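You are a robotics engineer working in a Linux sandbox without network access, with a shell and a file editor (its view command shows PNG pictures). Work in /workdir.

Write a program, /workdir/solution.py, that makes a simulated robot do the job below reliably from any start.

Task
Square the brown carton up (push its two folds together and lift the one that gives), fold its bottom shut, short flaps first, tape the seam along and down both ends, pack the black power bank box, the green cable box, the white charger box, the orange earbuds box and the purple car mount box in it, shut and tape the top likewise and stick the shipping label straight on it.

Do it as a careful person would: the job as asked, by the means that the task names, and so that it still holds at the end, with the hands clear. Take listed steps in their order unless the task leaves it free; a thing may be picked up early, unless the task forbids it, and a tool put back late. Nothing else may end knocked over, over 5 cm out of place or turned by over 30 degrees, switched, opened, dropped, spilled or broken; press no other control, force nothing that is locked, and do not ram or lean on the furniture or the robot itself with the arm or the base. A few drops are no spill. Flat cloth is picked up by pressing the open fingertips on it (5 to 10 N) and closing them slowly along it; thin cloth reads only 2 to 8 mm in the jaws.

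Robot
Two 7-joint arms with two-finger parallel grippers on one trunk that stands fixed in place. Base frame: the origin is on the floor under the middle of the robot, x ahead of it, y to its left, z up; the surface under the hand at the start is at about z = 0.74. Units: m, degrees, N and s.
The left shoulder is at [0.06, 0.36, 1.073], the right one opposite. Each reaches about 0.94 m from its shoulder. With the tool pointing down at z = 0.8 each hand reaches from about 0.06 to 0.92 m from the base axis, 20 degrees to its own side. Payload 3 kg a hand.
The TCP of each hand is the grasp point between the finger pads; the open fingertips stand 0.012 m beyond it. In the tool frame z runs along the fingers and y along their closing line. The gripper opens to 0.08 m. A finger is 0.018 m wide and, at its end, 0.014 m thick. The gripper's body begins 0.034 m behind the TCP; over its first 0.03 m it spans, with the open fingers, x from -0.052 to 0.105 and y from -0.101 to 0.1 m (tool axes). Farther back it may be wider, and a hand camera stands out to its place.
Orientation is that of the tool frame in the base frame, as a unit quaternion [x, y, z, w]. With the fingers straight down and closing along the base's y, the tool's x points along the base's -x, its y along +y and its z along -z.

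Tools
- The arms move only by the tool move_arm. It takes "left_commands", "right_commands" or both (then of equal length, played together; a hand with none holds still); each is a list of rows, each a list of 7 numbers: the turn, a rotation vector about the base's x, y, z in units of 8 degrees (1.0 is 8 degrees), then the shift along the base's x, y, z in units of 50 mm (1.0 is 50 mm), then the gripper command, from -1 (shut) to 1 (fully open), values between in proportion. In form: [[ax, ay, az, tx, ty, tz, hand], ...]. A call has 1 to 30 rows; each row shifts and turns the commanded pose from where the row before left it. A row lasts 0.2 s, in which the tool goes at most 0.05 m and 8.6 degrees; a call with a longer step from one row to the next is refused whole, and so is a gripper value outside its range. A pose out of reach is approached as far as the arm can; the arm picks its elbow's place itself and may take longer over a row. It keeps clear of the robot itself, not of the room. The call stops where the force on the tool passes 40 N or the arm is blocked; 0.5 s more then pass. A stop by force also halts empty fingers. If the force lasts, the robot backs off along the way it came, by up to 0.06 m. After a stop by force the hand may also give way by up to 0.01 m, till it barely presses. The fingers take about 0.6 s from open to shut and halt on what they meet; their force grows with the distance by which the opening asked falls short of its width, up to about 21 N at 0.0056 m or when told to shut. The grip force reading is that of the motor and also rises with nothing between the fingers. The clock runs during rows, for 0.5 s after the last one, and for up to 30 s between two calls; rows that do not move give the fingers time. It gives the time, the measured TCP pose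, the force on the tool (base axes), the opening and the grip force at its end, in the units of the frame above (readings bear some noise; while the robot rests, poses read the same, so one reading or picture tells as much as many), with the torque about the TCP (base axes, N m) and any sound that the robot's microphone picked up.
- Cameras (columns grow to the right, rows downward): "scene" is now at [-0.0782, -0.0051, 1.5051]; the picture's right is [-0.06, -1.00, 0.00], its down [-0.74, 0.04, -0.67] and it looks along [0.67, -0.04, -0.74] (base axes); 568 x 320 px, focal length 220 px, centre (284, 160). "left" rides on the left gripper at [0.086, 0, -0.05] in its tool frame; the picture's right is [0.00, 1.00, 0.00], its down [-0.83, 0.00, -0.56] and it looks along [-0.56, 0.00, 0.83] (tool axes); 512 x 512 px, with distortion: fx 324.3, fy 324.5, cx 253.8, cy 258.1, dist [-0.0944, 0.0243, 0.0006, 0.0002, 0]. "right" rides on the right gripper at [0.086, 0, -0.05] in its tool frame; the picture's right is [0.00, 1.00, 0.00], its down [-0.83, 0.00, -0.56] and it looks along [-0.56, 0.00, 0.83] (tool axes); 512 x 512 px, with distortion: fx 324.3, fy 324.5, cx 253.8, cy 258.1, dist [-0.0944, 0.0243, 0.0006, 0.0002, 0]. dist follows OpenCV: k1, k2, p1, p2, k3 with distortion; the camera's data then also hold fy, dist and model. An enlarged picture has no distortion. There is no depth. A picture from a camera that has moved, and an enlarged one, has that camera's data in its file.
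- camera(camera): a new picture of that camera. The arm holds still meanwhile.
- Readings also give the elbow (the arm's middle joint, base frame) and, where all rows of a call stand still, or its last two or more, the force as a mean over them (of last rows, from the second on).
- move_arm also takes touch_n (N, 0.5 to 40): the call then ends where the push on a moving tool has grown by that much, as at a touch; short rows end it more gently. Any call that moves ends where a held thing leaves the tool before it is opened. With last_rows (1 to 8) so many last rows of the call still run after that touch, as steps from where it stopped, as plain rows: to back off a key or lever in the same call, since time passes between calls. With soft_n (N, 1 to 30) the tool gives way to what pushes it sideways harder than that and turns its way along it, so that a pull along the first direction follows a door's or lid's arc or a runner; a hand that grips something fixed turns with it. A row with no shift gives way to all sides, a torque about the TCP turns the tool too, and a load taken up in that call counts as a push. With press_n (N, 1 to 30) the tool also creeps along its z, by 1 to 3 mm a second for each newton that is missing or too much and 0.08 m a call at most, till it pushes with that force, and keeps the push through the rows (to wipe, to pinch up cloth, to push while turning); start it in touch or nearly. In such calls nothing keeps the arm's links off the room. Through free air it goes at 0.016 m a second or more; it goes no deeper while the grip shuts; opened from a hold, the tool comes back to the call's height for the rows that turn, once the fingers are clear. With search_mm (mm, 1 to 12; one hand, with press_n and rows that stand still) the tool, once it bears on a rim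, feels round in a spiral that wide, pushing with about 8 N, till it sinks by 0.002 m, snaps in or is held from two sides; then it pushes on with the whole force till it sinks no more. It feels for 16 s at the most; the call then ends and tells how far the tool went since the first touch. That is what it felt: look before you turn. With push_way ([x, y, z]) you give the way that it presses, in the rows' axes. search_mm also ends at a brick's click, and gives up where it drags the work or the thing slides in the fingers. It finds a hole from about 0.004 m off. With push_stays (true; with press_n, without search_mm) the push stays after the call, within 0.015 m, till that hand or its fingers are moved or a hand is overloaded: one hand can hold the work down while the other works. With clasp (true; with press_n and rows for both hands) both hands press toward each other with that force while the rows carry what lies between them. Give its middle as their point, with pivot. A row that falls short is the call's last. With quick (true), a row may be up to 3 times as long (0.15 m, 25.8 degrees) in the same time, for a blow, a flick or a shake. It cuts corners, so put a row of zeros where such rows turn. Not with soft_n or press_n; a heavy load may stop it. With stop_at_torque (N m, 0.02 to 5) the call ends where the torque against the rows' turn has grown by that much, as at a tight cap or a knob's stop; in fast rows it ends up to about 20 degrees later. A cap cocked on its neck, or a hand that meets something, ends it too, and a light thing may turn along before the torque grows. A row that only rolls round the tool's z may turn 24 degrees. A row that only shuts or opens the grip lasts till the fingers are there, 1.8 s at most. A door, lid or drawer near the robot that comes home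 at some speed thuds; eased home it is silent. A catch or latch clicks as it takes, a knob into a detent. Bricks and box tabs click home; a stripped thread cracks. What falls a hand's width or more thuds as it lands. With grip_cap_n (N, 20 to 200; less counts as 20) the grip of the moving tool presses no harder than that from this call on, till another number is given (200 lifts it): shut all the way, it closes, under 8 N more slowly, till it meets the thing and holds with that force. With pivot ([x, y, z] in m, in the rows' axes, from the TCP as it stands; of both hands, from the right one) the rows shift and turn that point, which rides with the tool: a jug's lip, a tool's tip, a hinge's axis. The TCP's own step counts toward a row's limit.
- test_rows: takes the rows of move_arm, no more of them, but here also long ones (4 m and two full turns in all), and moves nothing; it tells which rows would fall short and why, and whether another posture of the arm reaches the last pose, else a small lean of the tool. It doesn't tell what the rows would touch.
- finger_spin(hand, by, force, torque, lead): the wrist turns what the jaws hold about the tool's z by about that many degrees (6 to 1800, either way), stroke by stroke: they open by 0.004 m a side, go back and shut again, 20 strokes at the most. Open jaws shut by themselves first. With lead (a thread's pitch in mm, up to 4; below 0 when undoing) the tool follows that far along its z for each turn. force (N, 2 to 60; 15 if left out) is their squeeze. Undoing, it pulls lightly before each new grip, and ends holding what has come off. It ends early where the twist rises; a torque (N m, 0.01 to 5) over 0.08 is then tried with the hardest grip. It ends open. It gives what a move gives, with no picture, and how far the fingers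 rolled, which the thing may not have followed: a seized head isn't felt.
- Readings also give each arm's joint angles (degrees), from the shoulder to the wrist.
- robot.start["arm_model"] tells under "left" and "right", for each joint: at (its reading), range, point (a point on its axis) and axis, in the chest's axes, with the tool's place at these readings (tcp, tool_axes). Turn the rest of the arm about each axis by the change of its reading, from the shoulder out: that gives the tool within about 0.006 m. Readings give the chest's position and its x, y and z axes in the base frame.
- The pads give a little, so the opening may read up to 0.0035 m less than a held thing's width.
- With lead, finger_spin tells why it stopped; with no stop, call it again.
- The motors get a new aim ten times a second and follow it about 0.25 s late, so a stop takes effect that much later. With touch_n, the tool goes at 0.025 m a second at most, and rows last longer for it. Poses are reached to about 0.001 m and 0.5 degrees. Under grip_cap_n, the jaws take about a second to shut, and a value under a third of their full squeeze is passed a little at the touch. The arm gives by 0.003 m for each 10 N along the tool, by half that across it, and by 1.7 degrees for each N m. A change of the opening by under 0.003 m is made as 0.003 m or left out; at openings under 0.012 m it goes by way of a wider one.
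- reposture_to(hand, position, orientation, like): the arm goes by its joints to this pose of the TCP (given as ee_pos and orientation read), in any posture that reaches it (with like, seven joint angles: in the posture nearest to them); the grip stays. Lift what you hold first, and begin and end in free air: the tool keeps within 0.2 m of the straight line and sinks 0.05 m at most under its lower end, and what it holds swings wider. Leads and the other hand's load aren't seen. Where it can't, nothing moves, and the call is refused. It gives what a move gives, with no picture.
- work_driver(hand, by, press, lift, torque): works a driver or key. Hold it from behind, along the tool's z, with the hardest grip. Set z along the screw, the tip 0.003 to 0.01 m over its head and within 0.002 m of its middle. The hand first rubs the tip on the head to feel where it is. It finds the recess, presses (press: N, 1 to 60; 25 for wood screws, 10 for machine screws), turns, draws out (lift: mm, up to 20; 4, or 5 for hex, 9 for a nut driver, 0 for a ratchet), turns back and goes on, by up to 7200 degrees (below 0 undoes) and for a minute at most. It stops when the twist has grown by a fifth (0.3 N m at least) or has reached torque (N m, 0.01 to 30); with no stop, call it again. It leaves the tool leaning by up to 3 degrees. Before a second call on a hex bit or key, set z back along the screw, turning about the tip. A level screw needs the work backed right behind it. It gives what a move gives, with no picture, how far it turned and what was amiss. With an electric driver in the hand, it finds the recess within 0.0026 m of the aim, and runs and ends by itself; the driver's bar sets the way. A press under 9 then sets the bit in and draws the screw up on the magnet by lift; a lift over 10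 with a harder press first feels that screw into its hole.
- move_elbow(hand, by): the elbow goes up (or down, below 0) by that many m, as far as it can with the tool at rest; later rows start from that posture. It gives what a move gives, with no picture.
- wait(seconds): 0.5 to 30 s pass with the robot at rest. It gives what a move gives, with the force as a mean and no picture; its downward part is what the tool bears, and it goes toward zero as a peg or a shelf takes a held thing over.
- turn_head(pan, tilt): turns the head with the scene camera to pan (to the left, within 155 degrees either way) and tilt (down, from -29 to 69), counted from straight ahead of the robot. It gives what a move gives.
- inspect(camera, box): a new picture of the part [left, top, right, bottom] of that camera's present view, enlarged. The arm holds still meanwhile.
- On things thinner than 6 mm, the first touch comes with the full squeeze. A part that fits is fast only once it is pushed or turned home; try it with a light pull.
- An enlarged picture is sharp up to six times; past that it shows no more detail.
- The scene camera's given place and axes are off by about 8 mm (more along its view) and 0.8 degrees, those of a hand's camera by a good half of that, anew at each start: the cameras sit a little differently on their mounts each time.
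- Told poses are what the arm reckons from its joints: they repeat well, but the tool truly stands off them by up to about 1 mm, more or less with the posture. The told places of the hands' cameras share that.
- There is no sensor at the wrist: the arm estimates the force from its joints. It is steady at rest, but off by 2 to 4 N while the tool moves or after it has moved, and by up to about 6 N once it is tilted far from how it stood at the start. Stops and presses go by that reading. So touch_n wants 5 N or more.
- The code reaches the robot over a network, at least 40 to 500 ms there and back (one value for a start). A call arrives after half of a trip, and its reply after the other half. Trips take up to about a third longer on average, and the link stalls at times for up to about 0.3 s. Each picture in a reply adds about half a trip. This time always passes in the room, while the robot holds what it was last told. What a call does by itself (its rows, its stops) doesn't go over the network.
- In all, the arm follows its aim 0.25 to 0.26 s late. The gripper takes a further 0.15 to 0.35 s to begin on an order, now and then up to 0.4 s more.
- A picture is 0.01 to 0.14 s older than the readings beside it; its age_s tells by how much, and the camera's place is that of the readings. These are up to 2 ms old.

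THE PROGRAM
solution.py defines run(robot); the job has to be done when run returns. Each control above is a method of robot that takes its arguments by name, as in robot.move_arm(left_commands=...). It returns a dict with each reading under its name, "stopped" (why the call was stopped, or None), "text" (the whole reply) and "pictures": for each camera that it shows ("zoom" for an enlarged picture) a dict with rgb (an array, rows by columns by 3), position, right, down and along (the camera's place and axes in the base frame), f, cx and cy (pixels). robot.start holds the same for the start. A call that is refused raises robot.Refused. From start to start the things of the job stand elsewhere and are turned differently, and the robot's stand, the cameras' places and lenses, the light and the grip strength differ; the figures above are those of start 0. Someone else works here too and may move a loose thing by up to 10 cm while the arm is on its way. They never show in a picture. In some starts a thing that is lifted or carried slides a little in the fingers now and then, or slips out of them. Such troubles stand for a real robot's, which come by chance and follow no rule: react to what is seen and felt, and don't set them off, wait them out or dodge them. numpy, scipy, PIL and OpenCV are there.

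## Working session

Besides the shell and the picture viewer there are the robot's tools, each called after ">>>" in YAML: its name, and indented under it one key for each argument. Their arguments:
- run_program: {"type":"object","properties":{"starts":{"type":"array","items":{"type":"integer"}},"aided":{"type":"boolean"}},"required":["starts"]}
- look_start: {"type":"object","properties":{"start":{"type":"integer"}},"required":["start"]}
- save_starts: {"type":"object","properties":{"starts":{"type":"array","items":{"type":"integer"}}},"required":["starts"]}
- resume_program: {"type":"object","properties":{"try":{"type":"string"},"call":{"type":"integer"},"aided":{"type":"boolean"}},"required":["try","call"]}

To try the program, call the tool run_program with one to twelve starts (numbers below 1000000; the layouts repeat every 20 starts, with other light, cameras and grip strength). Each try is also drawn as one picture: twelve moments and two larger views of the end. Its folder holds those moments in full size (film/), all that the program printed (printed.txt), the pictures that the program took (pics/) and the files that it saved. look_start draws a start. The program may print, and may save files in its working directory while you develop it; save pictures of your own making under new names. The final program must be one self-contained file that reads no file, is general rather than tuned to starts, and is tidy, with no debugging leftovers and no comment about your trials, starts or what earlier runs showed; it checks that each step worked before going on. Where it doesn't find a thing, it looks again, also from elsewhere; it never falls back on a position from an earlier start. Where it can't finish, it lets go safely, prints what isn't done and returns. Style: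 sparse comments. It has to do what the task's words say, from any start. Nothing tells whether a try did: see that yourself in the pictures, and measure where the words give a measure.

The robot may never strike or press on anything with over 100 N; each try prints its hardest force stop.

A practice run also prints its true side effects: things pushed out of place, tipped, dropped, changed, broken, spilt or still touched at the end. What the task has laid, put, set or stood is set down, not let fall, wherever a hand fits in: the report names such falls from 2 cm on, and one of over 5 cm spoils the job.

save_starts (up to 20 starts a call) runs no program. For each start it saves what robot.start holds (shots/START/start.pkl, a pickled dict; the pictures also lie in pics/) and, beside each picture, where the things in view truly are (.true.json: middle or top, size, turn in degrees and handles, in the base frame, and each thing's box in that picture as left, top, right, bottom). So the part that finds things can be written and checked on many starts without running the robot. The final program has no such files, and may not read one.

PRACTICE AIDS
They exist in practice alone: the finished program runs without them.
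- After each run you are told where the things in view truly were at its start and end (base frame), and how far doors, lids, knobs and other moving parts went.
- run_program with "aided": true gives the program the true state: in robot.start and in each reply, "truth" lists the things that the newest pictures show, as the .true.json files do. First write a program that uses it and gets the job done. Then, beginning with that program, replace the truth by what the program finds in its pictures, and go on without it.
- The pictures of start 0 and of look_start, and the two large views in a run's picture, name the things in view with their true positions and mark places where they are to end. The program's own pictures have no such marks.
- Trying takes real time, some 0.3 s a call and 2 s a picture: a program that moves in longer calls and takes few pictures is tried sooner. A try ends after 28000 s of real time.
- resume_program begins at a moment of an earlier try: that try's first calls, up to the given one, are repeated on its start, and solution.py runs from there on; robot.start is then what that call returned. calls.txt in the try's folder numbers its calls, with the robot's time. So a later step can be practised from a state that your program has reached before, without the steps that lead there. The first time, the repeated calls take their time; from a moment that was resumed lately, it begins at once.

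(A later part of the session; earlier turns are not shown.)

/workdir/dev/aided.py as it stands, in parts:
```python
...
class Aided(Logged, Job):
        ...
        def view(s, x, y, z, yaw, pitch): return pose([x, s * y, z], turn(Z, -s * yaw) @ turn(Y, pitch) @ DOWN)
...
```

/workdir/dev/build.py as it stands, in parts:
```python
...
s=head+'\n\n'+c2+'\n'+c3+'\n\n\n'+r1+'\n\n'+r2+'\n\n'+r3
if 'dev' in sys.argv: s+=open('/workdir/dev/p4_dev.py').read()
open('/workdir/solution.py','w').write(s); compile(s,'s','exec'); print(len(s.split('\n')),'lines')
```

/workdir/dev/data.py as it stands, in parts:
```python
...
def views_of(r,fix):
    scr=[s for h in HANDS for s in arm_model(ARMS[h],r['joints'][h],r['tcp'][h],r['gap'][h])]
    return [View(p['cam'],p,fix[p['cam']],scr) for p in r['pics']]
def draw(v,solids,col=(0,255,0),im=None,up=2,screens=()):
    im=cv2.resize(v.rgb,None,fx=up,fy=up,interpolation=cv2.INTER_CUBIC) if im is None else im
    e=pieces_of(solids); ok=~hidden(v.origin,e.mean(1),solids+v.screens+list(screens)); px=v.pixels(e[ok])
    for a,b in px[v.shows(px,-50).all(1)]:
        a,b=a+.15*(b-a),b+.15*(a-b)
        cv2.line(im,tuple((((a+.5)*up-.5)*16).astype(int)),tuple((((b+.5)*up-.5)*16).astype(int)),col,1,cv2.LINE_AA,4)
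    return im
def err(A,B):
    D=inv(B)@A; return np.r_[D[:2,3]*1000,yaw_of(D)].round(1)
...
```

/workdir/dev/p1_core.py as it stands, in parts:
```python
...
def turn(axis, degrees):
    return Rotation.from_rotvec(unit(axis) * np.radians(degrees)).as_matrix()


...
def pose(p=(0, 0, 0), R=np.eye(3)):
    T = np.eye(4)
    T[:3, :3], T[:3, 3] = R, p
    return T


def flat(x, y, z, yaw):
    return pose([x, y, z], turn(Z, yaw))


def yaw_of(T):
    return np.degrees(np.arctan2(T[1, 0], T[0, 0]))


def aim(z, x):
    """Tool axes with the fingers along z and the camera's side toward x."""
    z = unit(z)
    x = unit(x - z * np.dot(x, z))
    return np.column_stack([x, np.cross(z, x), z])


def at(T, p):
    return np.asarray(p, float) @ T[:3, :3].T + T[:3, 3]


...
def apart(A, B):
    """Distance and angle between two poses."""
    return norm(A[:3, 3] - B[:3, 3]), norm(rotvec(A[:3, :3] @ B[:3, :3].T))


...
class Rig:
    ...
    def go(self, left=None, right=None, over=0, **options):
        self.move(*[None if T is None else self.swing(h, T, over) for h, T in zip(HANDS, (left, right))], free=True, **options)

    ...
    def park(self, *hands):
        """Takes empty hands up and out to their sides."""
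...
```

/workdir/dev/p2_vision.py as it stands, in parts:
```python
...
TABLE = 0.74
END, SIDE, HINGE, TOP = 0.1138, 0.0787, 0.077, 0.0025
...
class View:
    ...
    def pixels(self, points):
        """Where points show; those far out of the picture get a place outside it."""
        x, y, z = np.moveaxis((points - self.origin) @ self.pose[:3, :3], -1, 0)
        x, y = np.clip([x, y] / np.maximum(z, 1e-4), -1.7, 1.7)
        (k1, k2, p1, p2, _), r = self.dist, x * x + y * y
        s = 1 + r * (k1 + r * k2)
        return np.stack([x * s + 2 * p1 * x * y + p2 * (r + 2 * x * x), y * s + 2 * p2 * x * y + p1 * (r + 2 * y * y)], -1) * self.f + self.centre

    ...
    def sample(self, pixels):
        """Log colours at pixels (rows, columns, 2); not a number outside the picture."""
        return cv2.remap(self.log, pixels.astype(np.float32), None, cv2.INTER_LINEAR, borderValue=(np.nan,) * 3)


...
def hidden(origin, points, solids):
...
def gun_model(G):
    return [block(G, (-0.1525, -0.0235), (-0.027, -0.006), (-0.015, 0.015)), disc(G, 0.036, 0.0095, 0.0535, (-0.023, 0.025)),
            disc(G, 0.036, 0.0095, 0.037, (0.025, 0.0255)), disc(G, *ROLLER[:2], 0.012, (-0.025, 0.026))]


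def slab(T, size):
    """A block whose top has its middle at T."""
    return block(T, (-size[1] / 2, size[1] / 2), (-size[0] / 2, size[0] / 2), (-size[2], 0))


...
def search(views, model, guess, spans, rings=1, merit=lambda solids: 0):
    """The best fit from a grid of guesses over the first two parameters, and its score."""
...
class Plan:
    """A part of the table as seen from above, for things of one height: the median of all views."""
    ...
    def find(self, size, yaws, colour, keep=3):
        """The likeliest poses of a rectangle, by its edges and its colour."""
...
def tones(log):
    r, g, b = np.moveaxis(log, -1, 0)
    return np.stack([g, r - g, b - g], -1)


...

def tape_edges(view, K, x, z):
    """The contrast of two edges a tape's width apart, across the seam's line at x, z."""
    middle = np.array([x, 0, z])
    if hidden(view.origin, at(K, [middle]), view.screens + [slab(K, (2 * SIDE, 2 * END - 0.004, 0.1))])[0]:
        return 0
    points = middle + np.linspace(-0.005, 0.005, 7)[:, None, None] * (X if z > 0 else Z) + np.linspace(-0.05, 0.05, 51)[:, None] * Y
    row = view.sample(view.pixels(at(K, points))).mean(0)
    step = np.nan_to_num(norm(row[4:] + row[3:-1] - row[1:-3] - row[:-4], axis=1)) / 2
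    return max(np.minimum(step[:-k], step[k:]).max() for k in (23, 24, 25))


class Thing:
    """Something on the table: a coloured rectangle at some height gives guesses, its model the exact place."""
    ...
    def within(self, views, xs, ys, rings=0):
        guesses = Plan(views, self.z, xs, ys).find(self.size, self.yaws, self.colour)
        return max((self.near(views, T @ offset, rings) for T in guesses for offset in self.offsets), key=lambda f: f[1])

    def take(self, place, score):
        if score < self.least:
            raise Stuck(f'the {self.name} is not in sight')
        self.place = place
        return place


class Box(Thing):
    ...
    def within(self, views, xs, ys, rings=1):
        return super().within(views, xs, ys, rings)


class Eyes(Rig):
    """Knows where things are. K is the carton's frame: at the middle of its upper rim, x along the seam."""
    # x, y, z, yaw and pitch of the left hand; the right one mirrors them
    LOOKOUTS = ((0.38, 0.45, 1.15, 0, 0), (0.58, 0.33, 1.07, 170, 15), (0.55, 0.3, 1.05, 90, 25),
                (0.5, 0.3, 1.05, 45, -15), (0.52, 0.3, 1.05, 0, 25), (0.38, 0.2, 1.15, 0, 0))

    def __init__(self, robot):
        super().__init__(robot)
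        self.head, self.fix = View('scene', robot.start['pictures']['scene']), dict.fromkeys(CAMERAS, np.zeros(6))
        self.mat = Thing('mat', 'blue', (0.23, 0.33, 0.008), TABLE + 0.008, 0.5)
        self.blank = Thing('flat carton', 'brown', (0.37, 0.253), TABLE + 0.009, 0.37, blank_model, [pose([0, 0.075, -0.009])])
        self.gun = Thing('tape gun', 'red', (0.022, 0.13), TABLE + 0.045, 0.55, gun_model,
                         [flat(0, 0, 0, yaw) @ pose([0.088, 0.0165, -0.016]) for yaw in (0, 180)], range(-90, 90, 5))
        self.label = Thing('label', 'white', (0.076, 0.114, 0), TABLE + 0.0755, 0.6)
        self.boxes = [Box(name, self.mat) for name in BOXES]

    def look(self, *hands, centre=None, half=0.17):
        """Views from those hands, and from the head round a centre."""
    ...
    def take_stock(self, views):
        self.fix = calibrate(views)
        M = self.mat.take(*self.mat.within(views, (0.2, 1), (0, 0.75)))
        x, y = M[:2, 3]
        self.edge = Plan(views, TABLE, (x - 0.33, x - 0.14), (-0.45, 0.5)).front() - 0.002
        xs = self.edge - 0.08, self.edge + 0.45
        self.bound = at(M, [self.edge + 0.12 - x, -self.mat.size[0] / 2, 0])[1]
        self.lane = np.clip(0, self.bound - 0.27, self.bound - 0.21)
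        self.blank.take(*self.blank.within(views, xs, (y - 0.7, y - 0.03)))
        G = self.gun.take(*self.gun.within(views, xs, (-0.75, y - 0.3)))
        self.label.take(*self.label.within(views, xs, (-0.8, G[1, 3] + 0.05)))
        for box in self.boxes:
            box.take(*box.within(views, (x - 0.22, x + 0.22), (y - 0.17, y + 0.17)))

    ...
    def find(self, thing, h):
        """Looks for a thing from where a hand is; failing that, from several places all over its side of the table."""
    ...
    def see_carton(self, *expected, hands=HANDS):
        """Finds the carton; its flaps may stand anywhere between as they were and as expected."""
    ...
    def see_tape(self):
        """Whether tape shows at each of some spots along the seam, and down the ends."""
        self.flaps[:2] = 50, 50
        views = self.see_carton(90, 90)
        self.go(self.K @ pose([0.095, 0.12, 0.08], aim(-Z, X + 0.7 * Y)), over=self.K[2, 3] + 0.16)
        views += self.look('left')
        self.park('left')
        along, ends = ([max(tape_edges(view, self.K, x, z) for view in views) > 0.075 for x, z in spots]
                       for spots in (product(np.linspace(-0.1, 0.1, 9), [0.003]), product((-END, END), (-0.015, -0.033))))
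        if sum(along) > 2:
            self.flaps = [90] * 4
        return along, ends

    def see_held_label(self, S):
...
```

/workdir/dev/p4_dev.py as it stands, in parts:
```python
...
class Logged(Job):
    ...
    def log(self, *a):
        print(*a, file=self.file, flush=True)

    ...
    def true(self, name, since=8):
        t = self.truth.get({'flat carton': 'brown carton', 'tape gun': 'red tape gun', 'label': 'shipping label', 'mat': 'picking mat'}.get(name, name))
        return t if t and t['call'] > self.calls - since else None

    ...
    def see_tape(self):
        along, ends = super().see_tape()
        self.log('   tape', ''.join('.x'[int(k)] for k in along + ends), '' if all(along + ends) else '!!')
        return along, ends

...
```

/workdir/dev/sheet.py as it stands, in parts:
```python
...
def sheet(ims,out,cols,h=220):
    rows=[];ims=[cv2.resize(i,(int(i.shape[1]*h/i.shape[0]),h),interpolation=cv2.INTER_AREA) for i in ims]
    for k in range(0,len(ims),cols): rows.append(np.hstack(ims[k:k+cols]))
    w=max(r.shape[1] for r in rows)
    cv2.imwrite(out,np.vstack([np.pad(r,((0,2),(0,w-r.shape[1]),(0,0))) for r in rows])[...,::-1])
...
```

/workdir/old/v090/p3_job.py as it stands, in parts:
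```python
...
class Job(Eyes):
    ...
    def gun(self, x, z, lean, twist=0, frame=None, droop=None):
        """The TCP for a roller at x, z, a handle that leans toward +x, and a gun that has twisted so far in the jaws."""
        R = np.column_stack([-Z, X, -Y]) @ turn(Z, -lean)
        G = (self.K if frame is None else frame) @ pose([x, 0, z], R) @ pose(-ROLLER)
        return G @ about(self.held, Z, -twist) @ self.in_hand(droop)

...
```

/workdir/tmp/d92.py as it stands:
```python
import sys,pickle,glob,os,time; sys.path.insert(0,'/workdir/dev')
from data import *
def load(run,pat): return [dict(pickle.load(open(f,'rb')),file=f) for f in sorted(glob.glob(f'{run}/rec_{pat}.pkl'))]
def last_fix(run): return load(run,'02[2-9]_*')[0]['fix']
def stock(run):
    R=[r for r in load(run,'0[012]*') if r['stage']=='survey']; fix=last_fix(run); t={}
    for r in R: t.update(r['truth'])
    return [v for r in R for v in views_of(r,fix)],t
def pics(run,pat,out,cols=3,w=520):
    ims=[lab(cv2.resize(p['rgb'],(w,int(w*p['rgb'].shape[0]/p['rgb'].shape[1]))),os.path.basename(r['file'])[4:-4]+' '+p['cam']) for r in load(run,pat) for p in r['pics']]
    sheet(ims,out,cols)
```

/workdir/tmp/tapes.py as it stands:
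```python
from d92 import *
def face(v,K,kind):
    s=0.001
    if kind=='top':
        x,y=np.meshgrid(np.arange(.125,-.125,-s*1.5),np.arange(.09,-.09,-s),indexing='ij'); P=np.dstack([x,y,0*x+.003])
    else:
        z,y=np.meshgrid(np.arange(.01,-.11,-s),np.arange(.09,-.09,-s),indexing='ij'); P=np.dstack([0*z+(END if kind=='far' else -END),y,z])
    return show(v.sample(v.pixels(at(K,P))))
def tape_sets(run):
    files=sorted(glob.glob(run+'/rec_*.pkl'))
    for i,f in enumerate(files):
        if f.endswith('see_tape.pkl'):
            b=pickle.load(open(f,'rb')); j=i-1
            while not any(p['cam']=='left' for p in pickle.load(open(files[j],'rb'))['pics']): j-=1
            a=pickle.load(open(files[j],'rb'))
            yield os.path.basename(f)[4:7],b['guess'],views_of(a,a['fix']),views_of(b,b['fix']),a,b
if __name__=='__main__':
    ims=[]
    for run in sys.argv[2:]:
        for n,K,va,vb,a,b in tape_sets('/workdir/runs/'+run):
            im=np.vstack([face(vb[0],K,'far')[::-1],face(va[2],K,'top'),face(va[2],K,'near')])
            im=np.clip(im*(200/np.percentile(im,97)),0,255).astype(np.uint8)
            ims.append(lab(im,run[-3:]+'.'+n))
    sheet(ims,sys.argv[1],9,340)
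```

View /workdir/tmp/s.png

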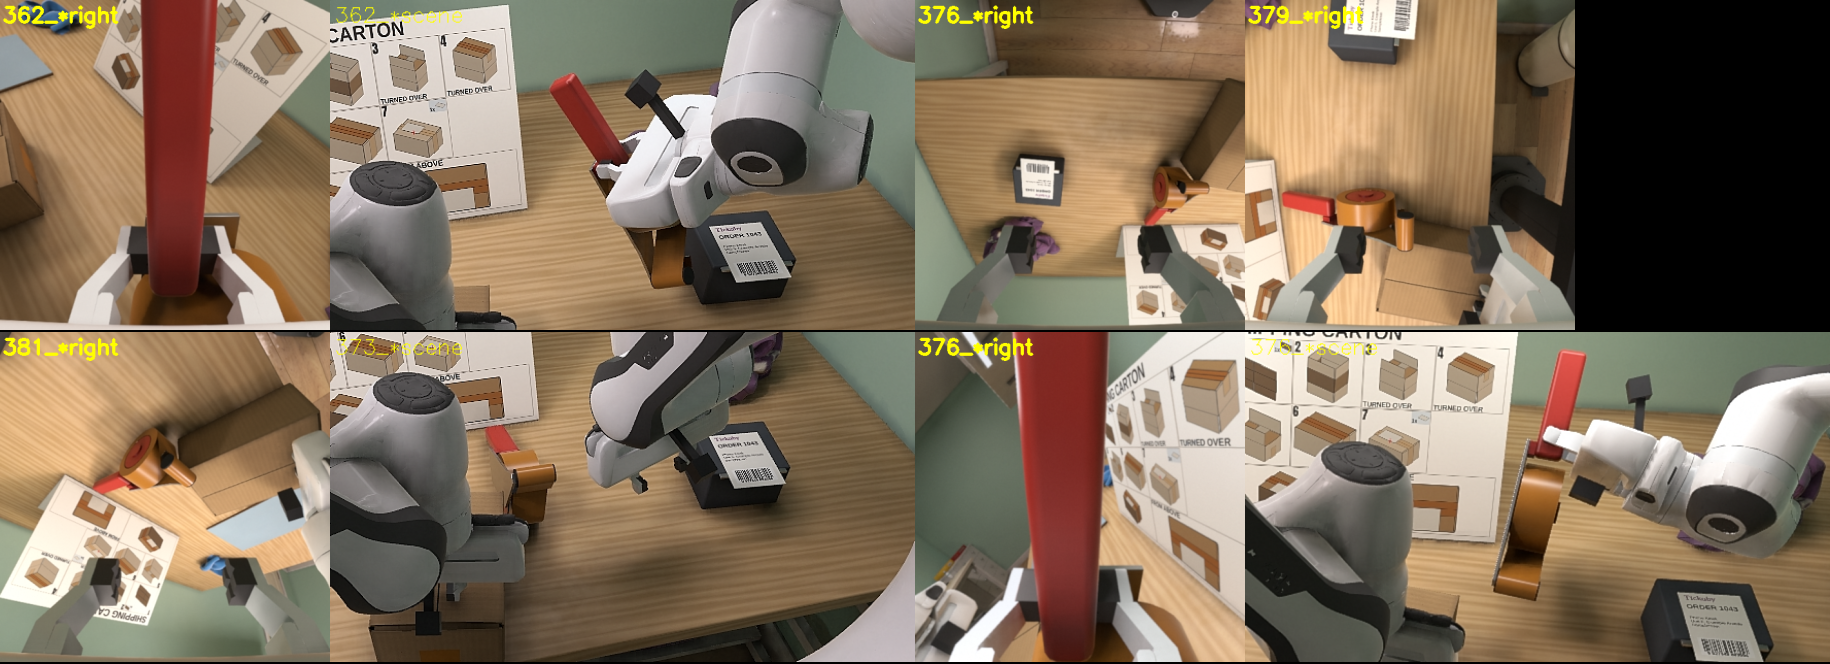

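```bash
cd /workdir/tmp; cat > tc.py <<'EOF'
from tapes import *
def prof(view,K,x,z):
    middle=np.array([x,0,z])
    if hidden(view.origin, at(K, [middle]), view.screens + [slab(K, (2 * SIDE, 2 * END - 0.004, 0.1))])[0]: return None
    points = middle + np.linspace(-0.005, 0.005, 7)[:, None, None] * (X if z > 0 else Z) + np.linspace(-0.05, 0.05, 51)[:, None] * Y
    row=tones(view.sample(view.pixels(at(K, points))).mean(0))
    return row[18:33].mean(0)-(row[3:9].mean(0)+row[-9:-3].mean(0))/2
for run in sorted(glob.glob('/workdir/runs/092_*')):
    for n,K,va,vb,a,b in tape_sets(run):
        o=[]
        for x,z in [(x,.003) for x in np.linspace(-.1,.1,5)]+[(-END,-.033),(END,-.033)]:
            p=prof(vb[0] if x==END else va[2],K,x,z)
            o.append('   --    ' if p is None else '%3.0f,%3.0f,%3.0f'%tuple(p*100))
        print(run[-3:],n,' | '.join(o))
EOF
python3 tc.py 2>&1 | grep -v Warn
```

```text
102 162  28, -1, 10 |   1, 10, -6 | -10, 16,-26 | -15, 20,-40 | -18, 22,-52 | -10, 18,-38 |   7, 11,-22
102 439  20,  1,  8 |  -2, 11,-10 | -13, 17,-28 | -17, 20,-41 | -19, 22,-51 |  -5, 15,-29 |   6, 11,-19
103 160   7,  7, -2 | -10, 15,-22 | -14, 19,-38 | -18, 20,-47 | -17, 22,-56 |  -9, 17,-34 |  10, 11,-17
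106 161  35, -4, 12 |  11,  5,  1 |  -4, 14,-17 | -13, 18,-33 | -17, 22,-47 | -10, 18,-39 |   3, 13,-25
106 396  36,  1, -1 | -39,  0,  0 | -114,  2,  9 | -44,  0, -0 | -14,  2, -1 |   0, -0, -1 |  -0,  0, -0
106 460  39,  1, -0 | -35,  1,  2 | -139,  6, 10 | -41,  1,  0 | -18,  3,  1 |  -0, -0,  0 |  -2, 15,-28
106 527  30,  1, -1 | -24,  1,  1 | -130,  4, 14 | -25, -0,  0 |   3,  1,  2 | nan,nan,nan |  -2, 15,-28
107 163  29, -1, 11 |  -1, 10, -8 | -10, 16,-28 | -14, 18,-43 | -16, 20,-54 | -12, 18,-37 |   8, 11,-20
107 431  24,  0,  8 |  -3, 11,-10 | -12, 17,-29 | -16, 19,-43 | -17, 20,-52 |  -1, 15,-26 |   4, 11,-20
109 192  11,  6, -0 |  -8, 15,-20 | -14, 19,-37 | -17, 20,-47 | -19, 23,-55 |  -7, 15,-27 |   0,  2, -3
110 161   8, 10, -8 | -11, 16,-24 | -15, 19,-40 | -17, 20,-50 | -17, 22,-57 |  -5, 15,-25 |  14,  9,-11
110 399  35,  1, -1 | -52, -0,  1 | -144,  9, 20 | -42, -0,  1 |  -2,  1,  0 |  -1,  1,  0 |  -0,  0, -1
110 451  21,  0, -2 | -66, -0,  1 | -179, -9, 27 | -50, -1,  1 |   0, -0,  2 |   1, -1, -0 |  -1, 13,-26
110 531  25,  1, -1 | -52, -0,  1 | -186,  0, 28 | -38, -1,  1 |   7, -1,  1 | nan,nan,nan |  -2, 14,-27
111 161  31,  1, 10 |   0, 11, -8 | -11, 17,-28 | -16, 19,-40 | -18, 22,-50 | -11, 18,-35 |   7, 13,-20
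111 434  22,  3,  7 |  -4, 12,-11 | -12, 18,-30 | -17, 20,-41 | -19, 22,-49 |  -1, 15,-27 |   7, 11,-17
115 160  25,  3,  8 |  -2, 12,-11 | -11, 17,-29 | -16, 20,-41 | -12, 19,-47 |  -9, 17,-36 |   8, 13,-23
115 434  19,  5,  6 |  -4, 13,-14 | -14, 18,-31 | -18, 20,-42 | -19, 21,-49 |  -4, 15,-29 |   4, 12,-19
116 159   4,  9, -2 |  -9, 16,-20 | -14, 19,-36 | -18, 21,-45 | -13, 23,-55 |  -9, 16,-35 |  19,  4,  4
116 436   3, 10, -6 |  -9, 16,-22 | -15, 19,-36 | -17, 20,-43 | -13, 21,-47 |  -9, 16,-38 |  16,  5, -0
118 161  34, -5, 16 |  12,  4,  4 |  -4, 13,-15 | -13, 18,-32 |  -6, 18,-44 | -14, 18,-40 |   6, 12,-24
118 383  26,  1, -2 | -44, -0,  1 | -141,  6, 14 | -49, -1,  1 |  -2, -0,  1 |  -2, -0, -1 |   0,  0, -0
118 421  25,  1, -2 | -57, -0,  1 | -170,  7, 10 | -58, -1,  1 |  -5,  0,  0 |  -2,  0,  0 |   0,  0, -0
```

```bash
cd /workdir; for s in 102 106 107 110 111 115 116 118; do echo "$s: $(awk '/===== pack/{c=$3} /stow:/{p=1} /feel:/&&p&&c{print c, $7, $9, $8; p=0} /seize/{p=0} /===== shut_top/{exit}' runs/092_start$s/log.txt | tr '\n' ';')"; done; grep -h "inside" runs/092_start1{02,10,15}/log.txt | cut -c1-100; grep -h "stow:\|feel:" runs/092_start110/log.txt | sed -n 14,22p | cut -c1-120
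```

```text
102: black e[2,-2,4] F[0.3,0.7,-1.9] 1d;green e[1,0,0] F[-0.2,-1.2,0.9] 0d;white e[0,0,0] F[0.2,0.0,0.1] 0d;orange e[0,0,1] F[-0.7,0.6,4.0] 0d;purple e[0,1,0] F[0.4,-0.3,0.9] 0d;
106: black e[1,-3,5] F[-1.8,-1.2,1.2] 1d;green e[0,1,0] F[-1.0,-1.5,-0.8] 0d;white e[0,1,0] F[-0.5,2.0,-0.2] 0d;orange e[0,0,1] F[-1.9,0.3,1.7] 0d;purple e[0,0,1] F[1.0,-0.1,1.0] 0d;
107: black e[1,-2,5] F[0.9,0.9,0.7] 0d;green e[0,0,0] F[-0.9,0.2,0.1] 1d;white e[0,0,0] F[-0.1,-0.1,0.0] 1d;orange e[0,-1,2] F[-0.5,0.3,5.4] 0d;purple e[0,0,0] F[0.2,-0.2,0.2] 0d;
110: black e[1,1,1] F[0.7,-0.1,0.5] 0d;green e[1,0,1] F[1.2,-1.8,1.5] 0d;white e[0,1,0] F[0.5,-1.5,2.3] 0d;orange e[1,0,2] F[1.6,-0.9,2.3] 0d;purple e[-1,0,1] F[1.4,-0.3,1.5] 0d;
111: black e[1,-1,4] F[0.1,-0.3,0.4] 1d;green e[0,0,1] F[-0.4,0.1,-1.0] 0d;white e[0,1,0] F[0.5,0.0,1.1] 0d;orange e[1,0,2] F[-0.4,2.0,3.8] 0d;purple e[0,0,0] F[0.6,1.1,-0.9] 0d;
115: black e[2,0,3] F[-0.9,-2.3,-0.4] 0d;green e[0,1,0] F[2.6,0.5,1.0] 0d;white e[1,1,0] F[0.5,-0.2,0.3] 0d;orange e[0,1,1] F[0.6,-0.9,2.5] 0d;purple e[0,1,0] F[0.7,-1.2,3.1] 0d;
116: black e[0,1,0] F[0.9,-0.5,0.6] 0d;green e[0,0,1] F[-0.2,-0.6,0.1] 0d;white e[0,0,1] F[1.0,-0.8,1.2] 0d;orange e[0,0,1] F[-0.3,-0.6,0.7] 0d;purple e[0,1,0] F[-0.7,0.6,0.9] 0d;
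118: black e[0,-3,4] F[-1.4,-1.6,1.6] 1d;green e[0,1,0] F[2.1,0.8,2.1] 0d;white e[0,0,0] F[1.2,-0.9,3.3] 0d;orange e[0,0,1] F[0.2,-3.2,5.8] 0d;purple e[1,0,1] F[0.5,0.3,0.3] 0d;
   inside black  ([0.077, 0.018, 0.013], 180, 0)
   inside green  ([-0.07, 0.017, 0.011], 0, 0)
   inside white  ([-0.0, 0.019, 0.013], 0, 0)
   inside orange  ([0.074, 0.017, 0.042], 0, 0)
   inside purple  ([0.0, 0.02, 0.046], 0, 0)
   inside black  ([0.076, 0.021, 0.013], 180, 0)
   inside green  ([-0.068, 0.019, 0.011], 181, 0)
   inside white  ([0.0, 0.019, 0.013], 180, 0)
   inside orange  ([0.074, 0.017, 0.042], 1, 0)
   inside purple  ([-0.001, 0.018, 0.047], 0, 0)
   inside black  ([0.075, 0.019, 0.013], 180, 0)
   inside green  ([-0.07, 0.018, 0.011], 0, 0)
   inside white  ([0.0, 0.018, 0.013], 0, 0)
   inside orange  ([0.074, 0.018, 0.042], 0, 0)
   inside purple  ([-0.0, 0.016, 0.046], 0, 0)
#212 t389 stow:1342 | l [0.441,-0.006,0.776] e[1,1,1] 0d F[-1.3,-1.0,1.7] g22.0 
#213 t390 stow:1342 | l [0.441,-0.006,0.776] e[1,1,1] 0d F[-1.1,-1.0,2.1] g44.0 
#214 t391 stow:1342 | l [0.441,-0.006,0.776] e[1,1,1] 0d F[-1.2,-1.0,2.0] g66.0 
#215 t394 stow:1343 | l [0.441,-0.006,0.978] e[1,1,1] 0d F[-0.9,-1.0,1.1] g49.9 q[14,16,40,115,-31,75,-34] 
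#223 t405 feel:277 | l [0.503,0.357,0.772] e[0,0,0] 0d F[0.4,-1.3,0.6] g80.1 
#229 t416 stow:1320 | l [0.44,-0.008,0.977] e[-1,0,-1] 0d F[-0.8,1.2,-0.2] g40.7 q[13,16,40,115,-31,75,-34] 
#232 t419 stow:1328 | l [0.441,-0.008,0.835] e[0,-1,1] 0d F[1.3,-1.2,0.8] g40.7 
#233 t421 stow:1329 | l [0.422,-0.004,0.81] e[1,0,1] 0d F[1.5,-2.5,1.2] g40.7 
#234 t422 feel:277 | l [0.422,-0.004,0.79] e[1,0,1] 0d F[1.2,-1.8,1.5] g40.7 
```

```bash
cd /workdir; cp dev/p2_vision.py old/p2_092.py; cp dev/p3_job.py old/p3_092.py; python3 - <<'EOF'
import re
def sub(path, pairs):
    s=open(path).read()
    for a,b in pairs:
        assert s.count(a)==1,(s.count(a),a)
        s=s.replace(a,b)
    open(path,'w').write(s)
sub('dev/p2_vision.py',[
("(x - 0.33, x - 0.14), (-0.45, 0.5)","(max(x - 0.33, 0.25), x - 0.14), (-0.45, 0.5)"),
('''def tape_edges(view, K, x, z):
    """The contrast of two edges a tape's width apart, across the seam's line at x, z."""
    middle = np.array([x, 0, z])
    if hidden(view.origin, at(K, [middle]), view.screens + [slab(K, (2 * SIDE, 2 * END - 0.004, 0.1))])[0]:
        return 0
    points = middle + np.linspace(-0.005, 0.005, 7)[:, None, None] * (X if z > 0 else Z) + np.linspace(-0.05, 0.05, 51)[:, None] * Y
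    row = view.sample(view.pixels(at(K, points))).mean(0)
    step =''','''def across_seam(view, K, x, z):
    """The colours on a line that crosses the seam's at x, z."""
    middle = np.array([x, 0, z])
    if hidden(view.origin, at(K, [middle]), view.screens + [slab(K, (2 * SIDE, 2 * END - 0.004, 0.1))])[0]:
        return np.zeros((51, 3))
    points = middle + np.linspace(-0.005, 0.005, 7)[:, None, None] * (X if z > 0 else Z) + np.linspace(-0.05, 0.05, 51)[:, None] * Y
    return view.sample(view.pixels(at(K, points))).mean(0)


def tape_edges(row):
    """The contrast of two edges a tape's width apart."""
    step ='''),
('''class Eyes(Rig):''','''class Gun(Thing):
    # roll, pitch and height of the handle: lying properly, upside down, on its roller, on its roll
    RESTS = ((0, 0, 0.029), (180, 0, 0.026), (90, 7, 0.018), (-90, 21, 0.033))

    def __init__(self):
        offsets = [flat(0, 0, height - 0.045, yaw) @ pose(R=turn(Y, -pitch) @ turn(X, roll)) @ pose([0.088, 0.0165, 0])
                   for roll, pitch, height in self.RESTS for yaw in (0, 180)]
        super().__init__('tape gun', 'red', (0.025, 0.13), TABLE + 0.045, 0.55, gun_model, offsets, range(-90, 90, 5))

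    def near(self, views, T, rings=1):
        def placed(p):
            return pose(T[:3, 3] + p[[0, 1, 3]], turn(Z, p[2]) @ turn(X, p[4]) @ turn(Y, p[5]) @ T[:3, :3])

        if T[2, 2] > 0.999:
            return super().near(views, T, rings)
        p, share = search(views, lambda p: gun_model(placed(p)), np.zeros(6), (0.018, 0.018, 7, 0.004, 4, 4), rings)
        return placed(p), share - 0.04


class Eyes(Rig):'''),
('''        self.gun = Thing('tape gun', 'red', (0.022, 0.13), TABLE + 0.045, 0.55, gun_model,
                         [flat(0, 0, 0, yaw) @ pose([0.088, 0.0165, -0.016]) for yaw in (0, 180)], range(-90, 90, 5))
''','''        self.gun = Gun()
'''),
('''        G = self.gun.take(*self.gun.within(views, xs, (-0.75, y - 0.3)))
        self.label.take(*self.label.within(views, xs, (-0.8, G[1, 3] + 0.05)))
''','''        self.home = self.gun.take(*self.gun.within(views, xs, (-0.75, y - 0.3)))
        self.label.take(*self.label.within(views, xs, (-0.8, self.home[1, 3] + 0.05)))
'''),
('''        """Whether tape shows at each of some spots along the seam, and down the ends."""
        self.flaps[:2] = 50, 50
        views = self.see_carton(90, 90)
        self.go(self.K @ pose([0.095, 0.12, 0.08], aim(-Z, X + 0.7 * Y)), over=self.K[2, 3] + 0.16)
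        views += self.look('left')
        self.park('left')
        along, ends = ([max(tape_edges(view, self.K, x, z) for view in views) > 0.075 for x, z in spots]
                       for spots in (product(np.linspace(-0.1, 0.1, 9), [0.003]), product((-END, END), (-0.015, -0.033))))
        if sum(along) > 2:
            self.flaps = [90] * 4
        return along, ends
''','''        """Whether the flaps stay shut, and whether tape shows at each of some spots along the seam and down the ends."""
        self.flaps[:2] = 50, 50
        views = self.see_carton(90, 90)
        along = [(x, 0.003) for x in np.linspace(-0.1, 0.1, 9)]
        rows = [across_seam(views[2], self.K, *spot) for spot in along]
        if any(row[20:31].mean() < min(row[:6].mean(), row[-6:].mean()) - 0.45 for row in rows):
            self.flaps[:2] = np.minimum(self.flaps[:2], 55)
            return False, [False]
        self.flaps = [90] * 4
        self.go(self.K @ pose([0.095, 0.12, 0.08], aim(-Z, X + 0.7 * Y)), over=self.K[2, 3] + 0.16)
        views += self.look('left')
        self.park('left')
        return True, [max(tape_edges(across_seam(view, self.K, *spot)) for view in views) > 0.075
                      for spot in along + list(product((-END, END), (-0.015, -0.033)))]
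'''),
])
sub('dev/p4_dev.py',[("""        along, ends = super().see_tape()
        self.log('   tape', ''.join('.x'[int(k)] for k in along + ends), '' if all(along + ends) else '!!')
        return along, ends""","""        shut, spots = super().see_tape()
        self.log('   tape', shut, ''.join('.x'[int(k)] for k in spots), '' if all(spots) else '!!')
        return shut, spots""")])
EOF
cat > tmp/g1.py <<'EOF'
from d92 import *
run='/workdir/runs/092_start103'
fix=last_fix(run)
g=Gun()
def desc(T): return np.round(T[:3,3],3).tolist(), round(yaw_of(T)), 'u',np.round(T[2,:3],2).tolist()
for name,pats,xs,ys in (('hover',['371_*','373_*'],(.34,.86),(-.63,-.11)),('tour',['376_*','377_*','379_*','381_*','383_*'],(.3,.88),(-.8,.3))):
    views=[v for p in pats for r in load(run,p) for v in views_of(r,fix)]
    t=time.time()
    guesses = Plan(views, g.z, xs, ys).find(g.size, g.yaws, g.colour)
    for T in guesses:
        print(name,np.round(T[:2,3],3),round(yaw_of(T)),[round(g.near(views,T@o,0)[1],2) for o in g.offsets])
    T,s=g.within(views,xs,ys); print(desc(T),s,time.time()-t)
sheet([draw(v,gun_model(T)) for v in views],'/workdir/tmp/s.png',3,440)
for run in sorted(glob.glob('/workdir/runs/092_*')):
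    views,t=stock(run); x,y,_=t['picking mat']['centre']; e=x-.205; t0=time.time()
    T,s=g.within(views,(e-.08,e+.45),(-.75,y-.3)); tt=t['red tape gun']
    print(run[-3:],err(T,flat(*tt['centre'],tt['yaw'])),round(s,2),T[2,2].round(2),round(time.time()-t0,1))
EOF
cd tmp; python3 g1.py
```

```text
hover [ 0.749 -0.218] 10 [np.float64(0.48), np.float64(0.4), np.float64(0.46), np.float64(0.34), np.float64(0.56), np.float64(0.44), np.float64(0.54), np.float64(0.33)]
hover [ 0.735 -0.223] 10 [np.float64(0.49), np.float64(0.37), np.float64(0.4), np.float64(0.34), np.float64(0.56), np.float64(0.29), np.float64(0.56), np.float64(0.37)]
hover [ 0.786 -0.218] -5 [np.float64(0.43), np.float64(0.45), np.float64(0.42), np.float64(0.48), np.float64(0.44), np.float64(0.47), np.float64(0.38), np.float64(0.66)]
([0.674, -0.216, 0.789], 179, 'u', [0.36, -0.93, 0.05]) 0.65533307138318 1.9682602882385254
tour [ 0.762 -0.22 ] -10 [np.float64(0.35), np.float64(0.36), np.float64(0.33), np.float64(0.33), np.float64(0.3), np.float64(0.4), np.float64(0.29), np.float64(0.7)]
tour [ 0.779 -0.223] -10 [np.float64(0.33), np.float64(0.35), np.float64(0.33), np.float64(0.38), np.float64(0.27), np.float64(0.37), np.float64(0.3), np.float64(0.7)]
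tour [ 0.746 -0.216] -15 [np.float64(0.32), np.float64(0.36), np.float64(0.28), np.float64(0.29), np.float64(0.3), np.float64(0.4), np.float64(0.31), np.float64(0.34)]
([0.672, -0.216, 0.79], 179, 'u', [0.37, -0.93, 0.0]) 0.7032685121758057 3.9852702617645264
102 [ 0.4 -1.8  0.2] 0.76 1.0 3.6
103 [-1.  -0.3  0.7] 0.79 1.0 3.2
104 [-0.1 -0.4  0.1] 0.82 1.0 3.6
106 [-1.2 -1.4  0.7] 0.81 1.0 3.6
107 [-0.7 -0.   0.3] 0.8 1.0 3.3
109 [-1.2  0.1  0.3] 0.8 1.0 3.4
110 [ 0.3 -1.5  0.1] 0.77 1.0 3.1
111 [-0.3  0.6  0.3] 0.78 1.0 3.4
115 [ 1.5 -1.1 -0.1] 0.77 1.0 3.6
116 [-1.6 -1.2  0.4] 0.77 1.0 3.0
118 [-2.   0.1 -0.1] 0.79 1.0 3.3
119 [-1.8 -0.2 -0. ] 0.78 1.0 3.2
```

View /workdir/tmp/s.png

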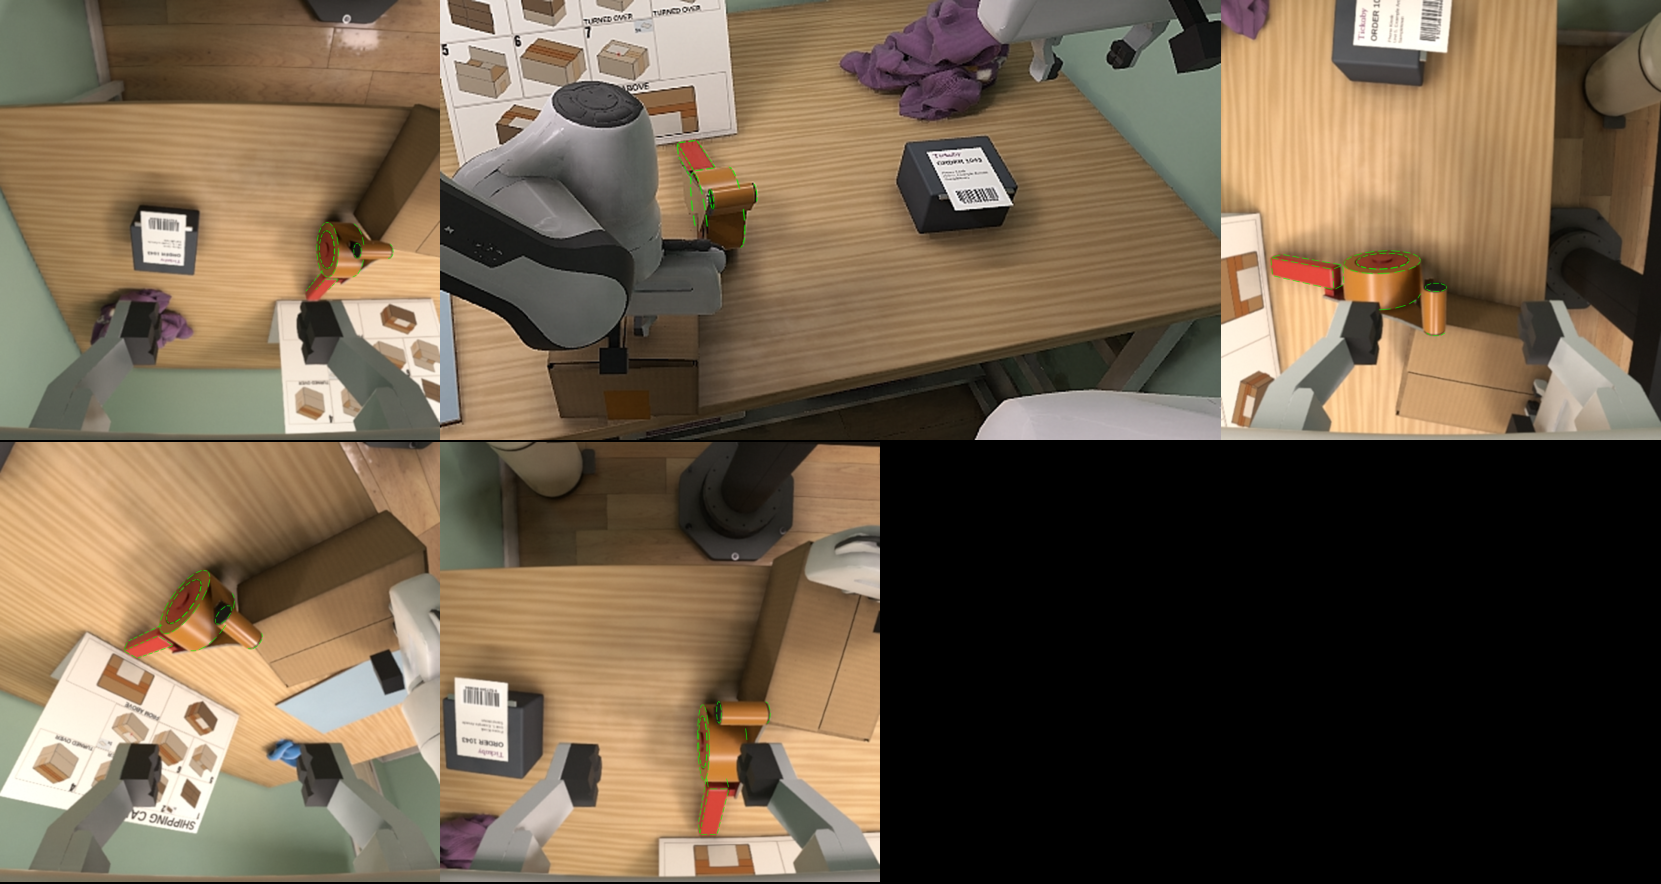

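```bash
cd /workdir; for s in 103 106 110 118 119; do echo $s $(awk '/===== tape_far_end/{p=1} /===== stow_gun/{p=0; printf " || "} p&&/^#/{split($3,a,":"); s=$0; sub(/.*g[0-9.]+( N[0-9.]+)?( q[^ ]+)? */,"",s); gsub(/, /,"+",s); if(s!=""||a[2]%100==92) printf "%s:%s ", a[2]%100, s}' runs/092_start$s/log.txt); done; awk '/===== tape_far_end/{n++} n==3' runs/092_start106/log.txt | grep -v "^      mark" | sed -e 's/ q\[[-0-9,]*\]//g' | cut -c1-150 | head -16;  awk '/===== tape_far_end/{n++} n==1' runs/092_start106/log.txt | grep -v "^      mark" | sed -e 's/ q\[[-0-9,]*\]//g' | cut -c1-150 | head -14
```

```text
103 89:rip 92:rip 98:rip 98:rip+rip 31:rip 32:rip+rip+rip 35:rip 40:rip 42:snap ||
106 89:rip 92:rip 98:rip 98:rip+rip 31:rip 32:rip+rip+rip 35:rip 40:rip 42:snap || || 92:rip+snap+rip+rip || 84:rip 91:snap+rip 92: ||
110 89:rip 92:rip 98:rip 98:rip+rip 31:rip 32:rip+rip+rip 33:rip 35:rip 40:rip 42:snap || || 84:rip 89:rip+snap+rip 92:rip || 92: ||
118 89:rip 92:rip 98:rip 98:rip+rip 31:rip 32:rip+rip+rip+rip 34:rip 35:rip 40:rip 42:snap || || || ||
119 89:rip 92:rip 97:rip ||
===== tape_far_end  #426 22:30:07
#427 t945 tape_far_end:1181 | r [0.861,-0.056,0.892] e[0,0,0] 1d F[-0.1,-0.9,-1.8] g22.1 N21.1 
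#428 t947 tape_far_end:1184 | r [0.846,-0.053,0.893] e[1,-1,1] 1d F[4.4,0.1,0.1] g23.5 
#429 t949 tape_far_end:1189 | r [0.847,-0.053,0.911] e[2,-1,1] 1d F[2.9,0.8,1.1] g24.1 
#430 t951 tape_far_end:1191 | r [0.847,-0.053,0.894] e[2,-2,2] 1d F[5.2,0.7,3.8] g24.4 
#431 t953 tape_far_end:1189 | r [0.847,-0.053,0.911] e[1,-1,1] 1d F[5.0,1.0,1.9] g24.8 
#432 t956 tape_far_end:1191 | r [0.847,-0.053,0.894] e[2,-2,2] 1d F[5.8,-0.3,3.5] g25.0 
#433 t957 tape_far_end:1189 | r [0.846,-0.054,0.911] e[1,-2,1] 1d F[2.9,0.1,-0.1] g25.4 
#434 t959 tape_far_end:1191 | r [0.847,-0.054,0.894] e[1,-2,2] 1d F[4.7,-0.3,3.4] g25.4 
#435 t963 tape_far_end:1192 | r [0.837,-0.051,0.968] e[1,-2,2] 1d F[3.6,-0.7,0.4] g26.2 rip, snap, rip, rip
#436 t968 tape_far_end:1193 | r [0.785,-0.036,1.023] e[0,-1,0] 0d F[2.5,0.4,-1.9] g23.5 
   held [-43.5, -16.5, 2.8] -11.4 true [-44.6, -16.1, 3.8] -10.0
#439 t972 tape_far_end:1197 | r [0.785,-0.034,1.007] e[0,0,0] 1d F[-1.5,0.3,3.8] g23.1 
#440 t974 tape_far_end:1198 | r [0.769,-0.031,1.012] e[2,-2,4] 1d F[4.9,-3.3,10.8] g22.3 
#441 t977 tape_far_end:1198 | r [0.71,-0.02,1.028] e[8,-7,14] 3d F[15.9,-13.6,33.9] g27.5 
#442 t979 tape_far_end:1199 | r [0.707,-0.018,1.032] e[4,-6,3] 3d F[6.9,-8.1,10.1] g29.2 
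===== tape_far_end  #102 22:00:28
#103 t238 tape_far_end:1181 | r [0.876,-0.03,0.957] e[0,0,-1] 0d F[3.7,-1.5,-0.9] g22.1 N20.7 
#104 t239 tape_far_end:1184 | r [0.862,-0.028,0.959] e[2,-1,1] 1d F[4.9,1.9,1.2] g22.1 
#105 t241 tape_far_end:1184 | r [0.862,-0.029,0.959] e[2,-2,1] 1d F[3.4,1.7,1.2] g22.3 
#106 t243 tape_far_end:1184 | r [0.862,-0.029,0.959] e[2,-2,1] 1d F[4.0,2.1,1.8] g22.7 
#107 t245 tape_far_end:1189 | r [0.862,-0.029,0.978] e[2,-2,1] 1d F[2.1,0.9,-1.0] g23.1 rip
#108 t248 tape_far_end:1192 | r [0.851,-0.025,1.032] e[0,0,0] 0d F[-0.5,1.1,-0.1] g22.1 rip
#109 t252 tape_far_end:1193 | r [0.802,-0.015,1.088] e[0,0,0] 0d F[-0.1,1.3,-0.4] g22.1 
   held [-38.2, -16.5, 1.9] -7.7 true [-35.4, -16.7, 1.5] -6.8
#112 t256 tape_far_end:1197 | r [0.804,-0.016,1.077] e[0,-1,1] 0d F[-0.9,2.1,2.0] g22.1 
#113 t258 tape_far_end:1198 | r [0.786,-0.012,1.078] e[0,0,1] 1d F[-0.2,1.5,5.7] g22.1 rip
#114 t261 tape_far_end:1198 | r [0.721,0.001,1.084] e[0,0,1] 1d F[-0.9,1.9,7.2] g22.1 rip, rip
#115 t263 tape_far_end:1199 | r [0.722,0.0,1.098] e[1,-1,-1] 0d F[-1.0,1.4,-1.1] g22.1 
===== make_room  #115 22:02:12
```

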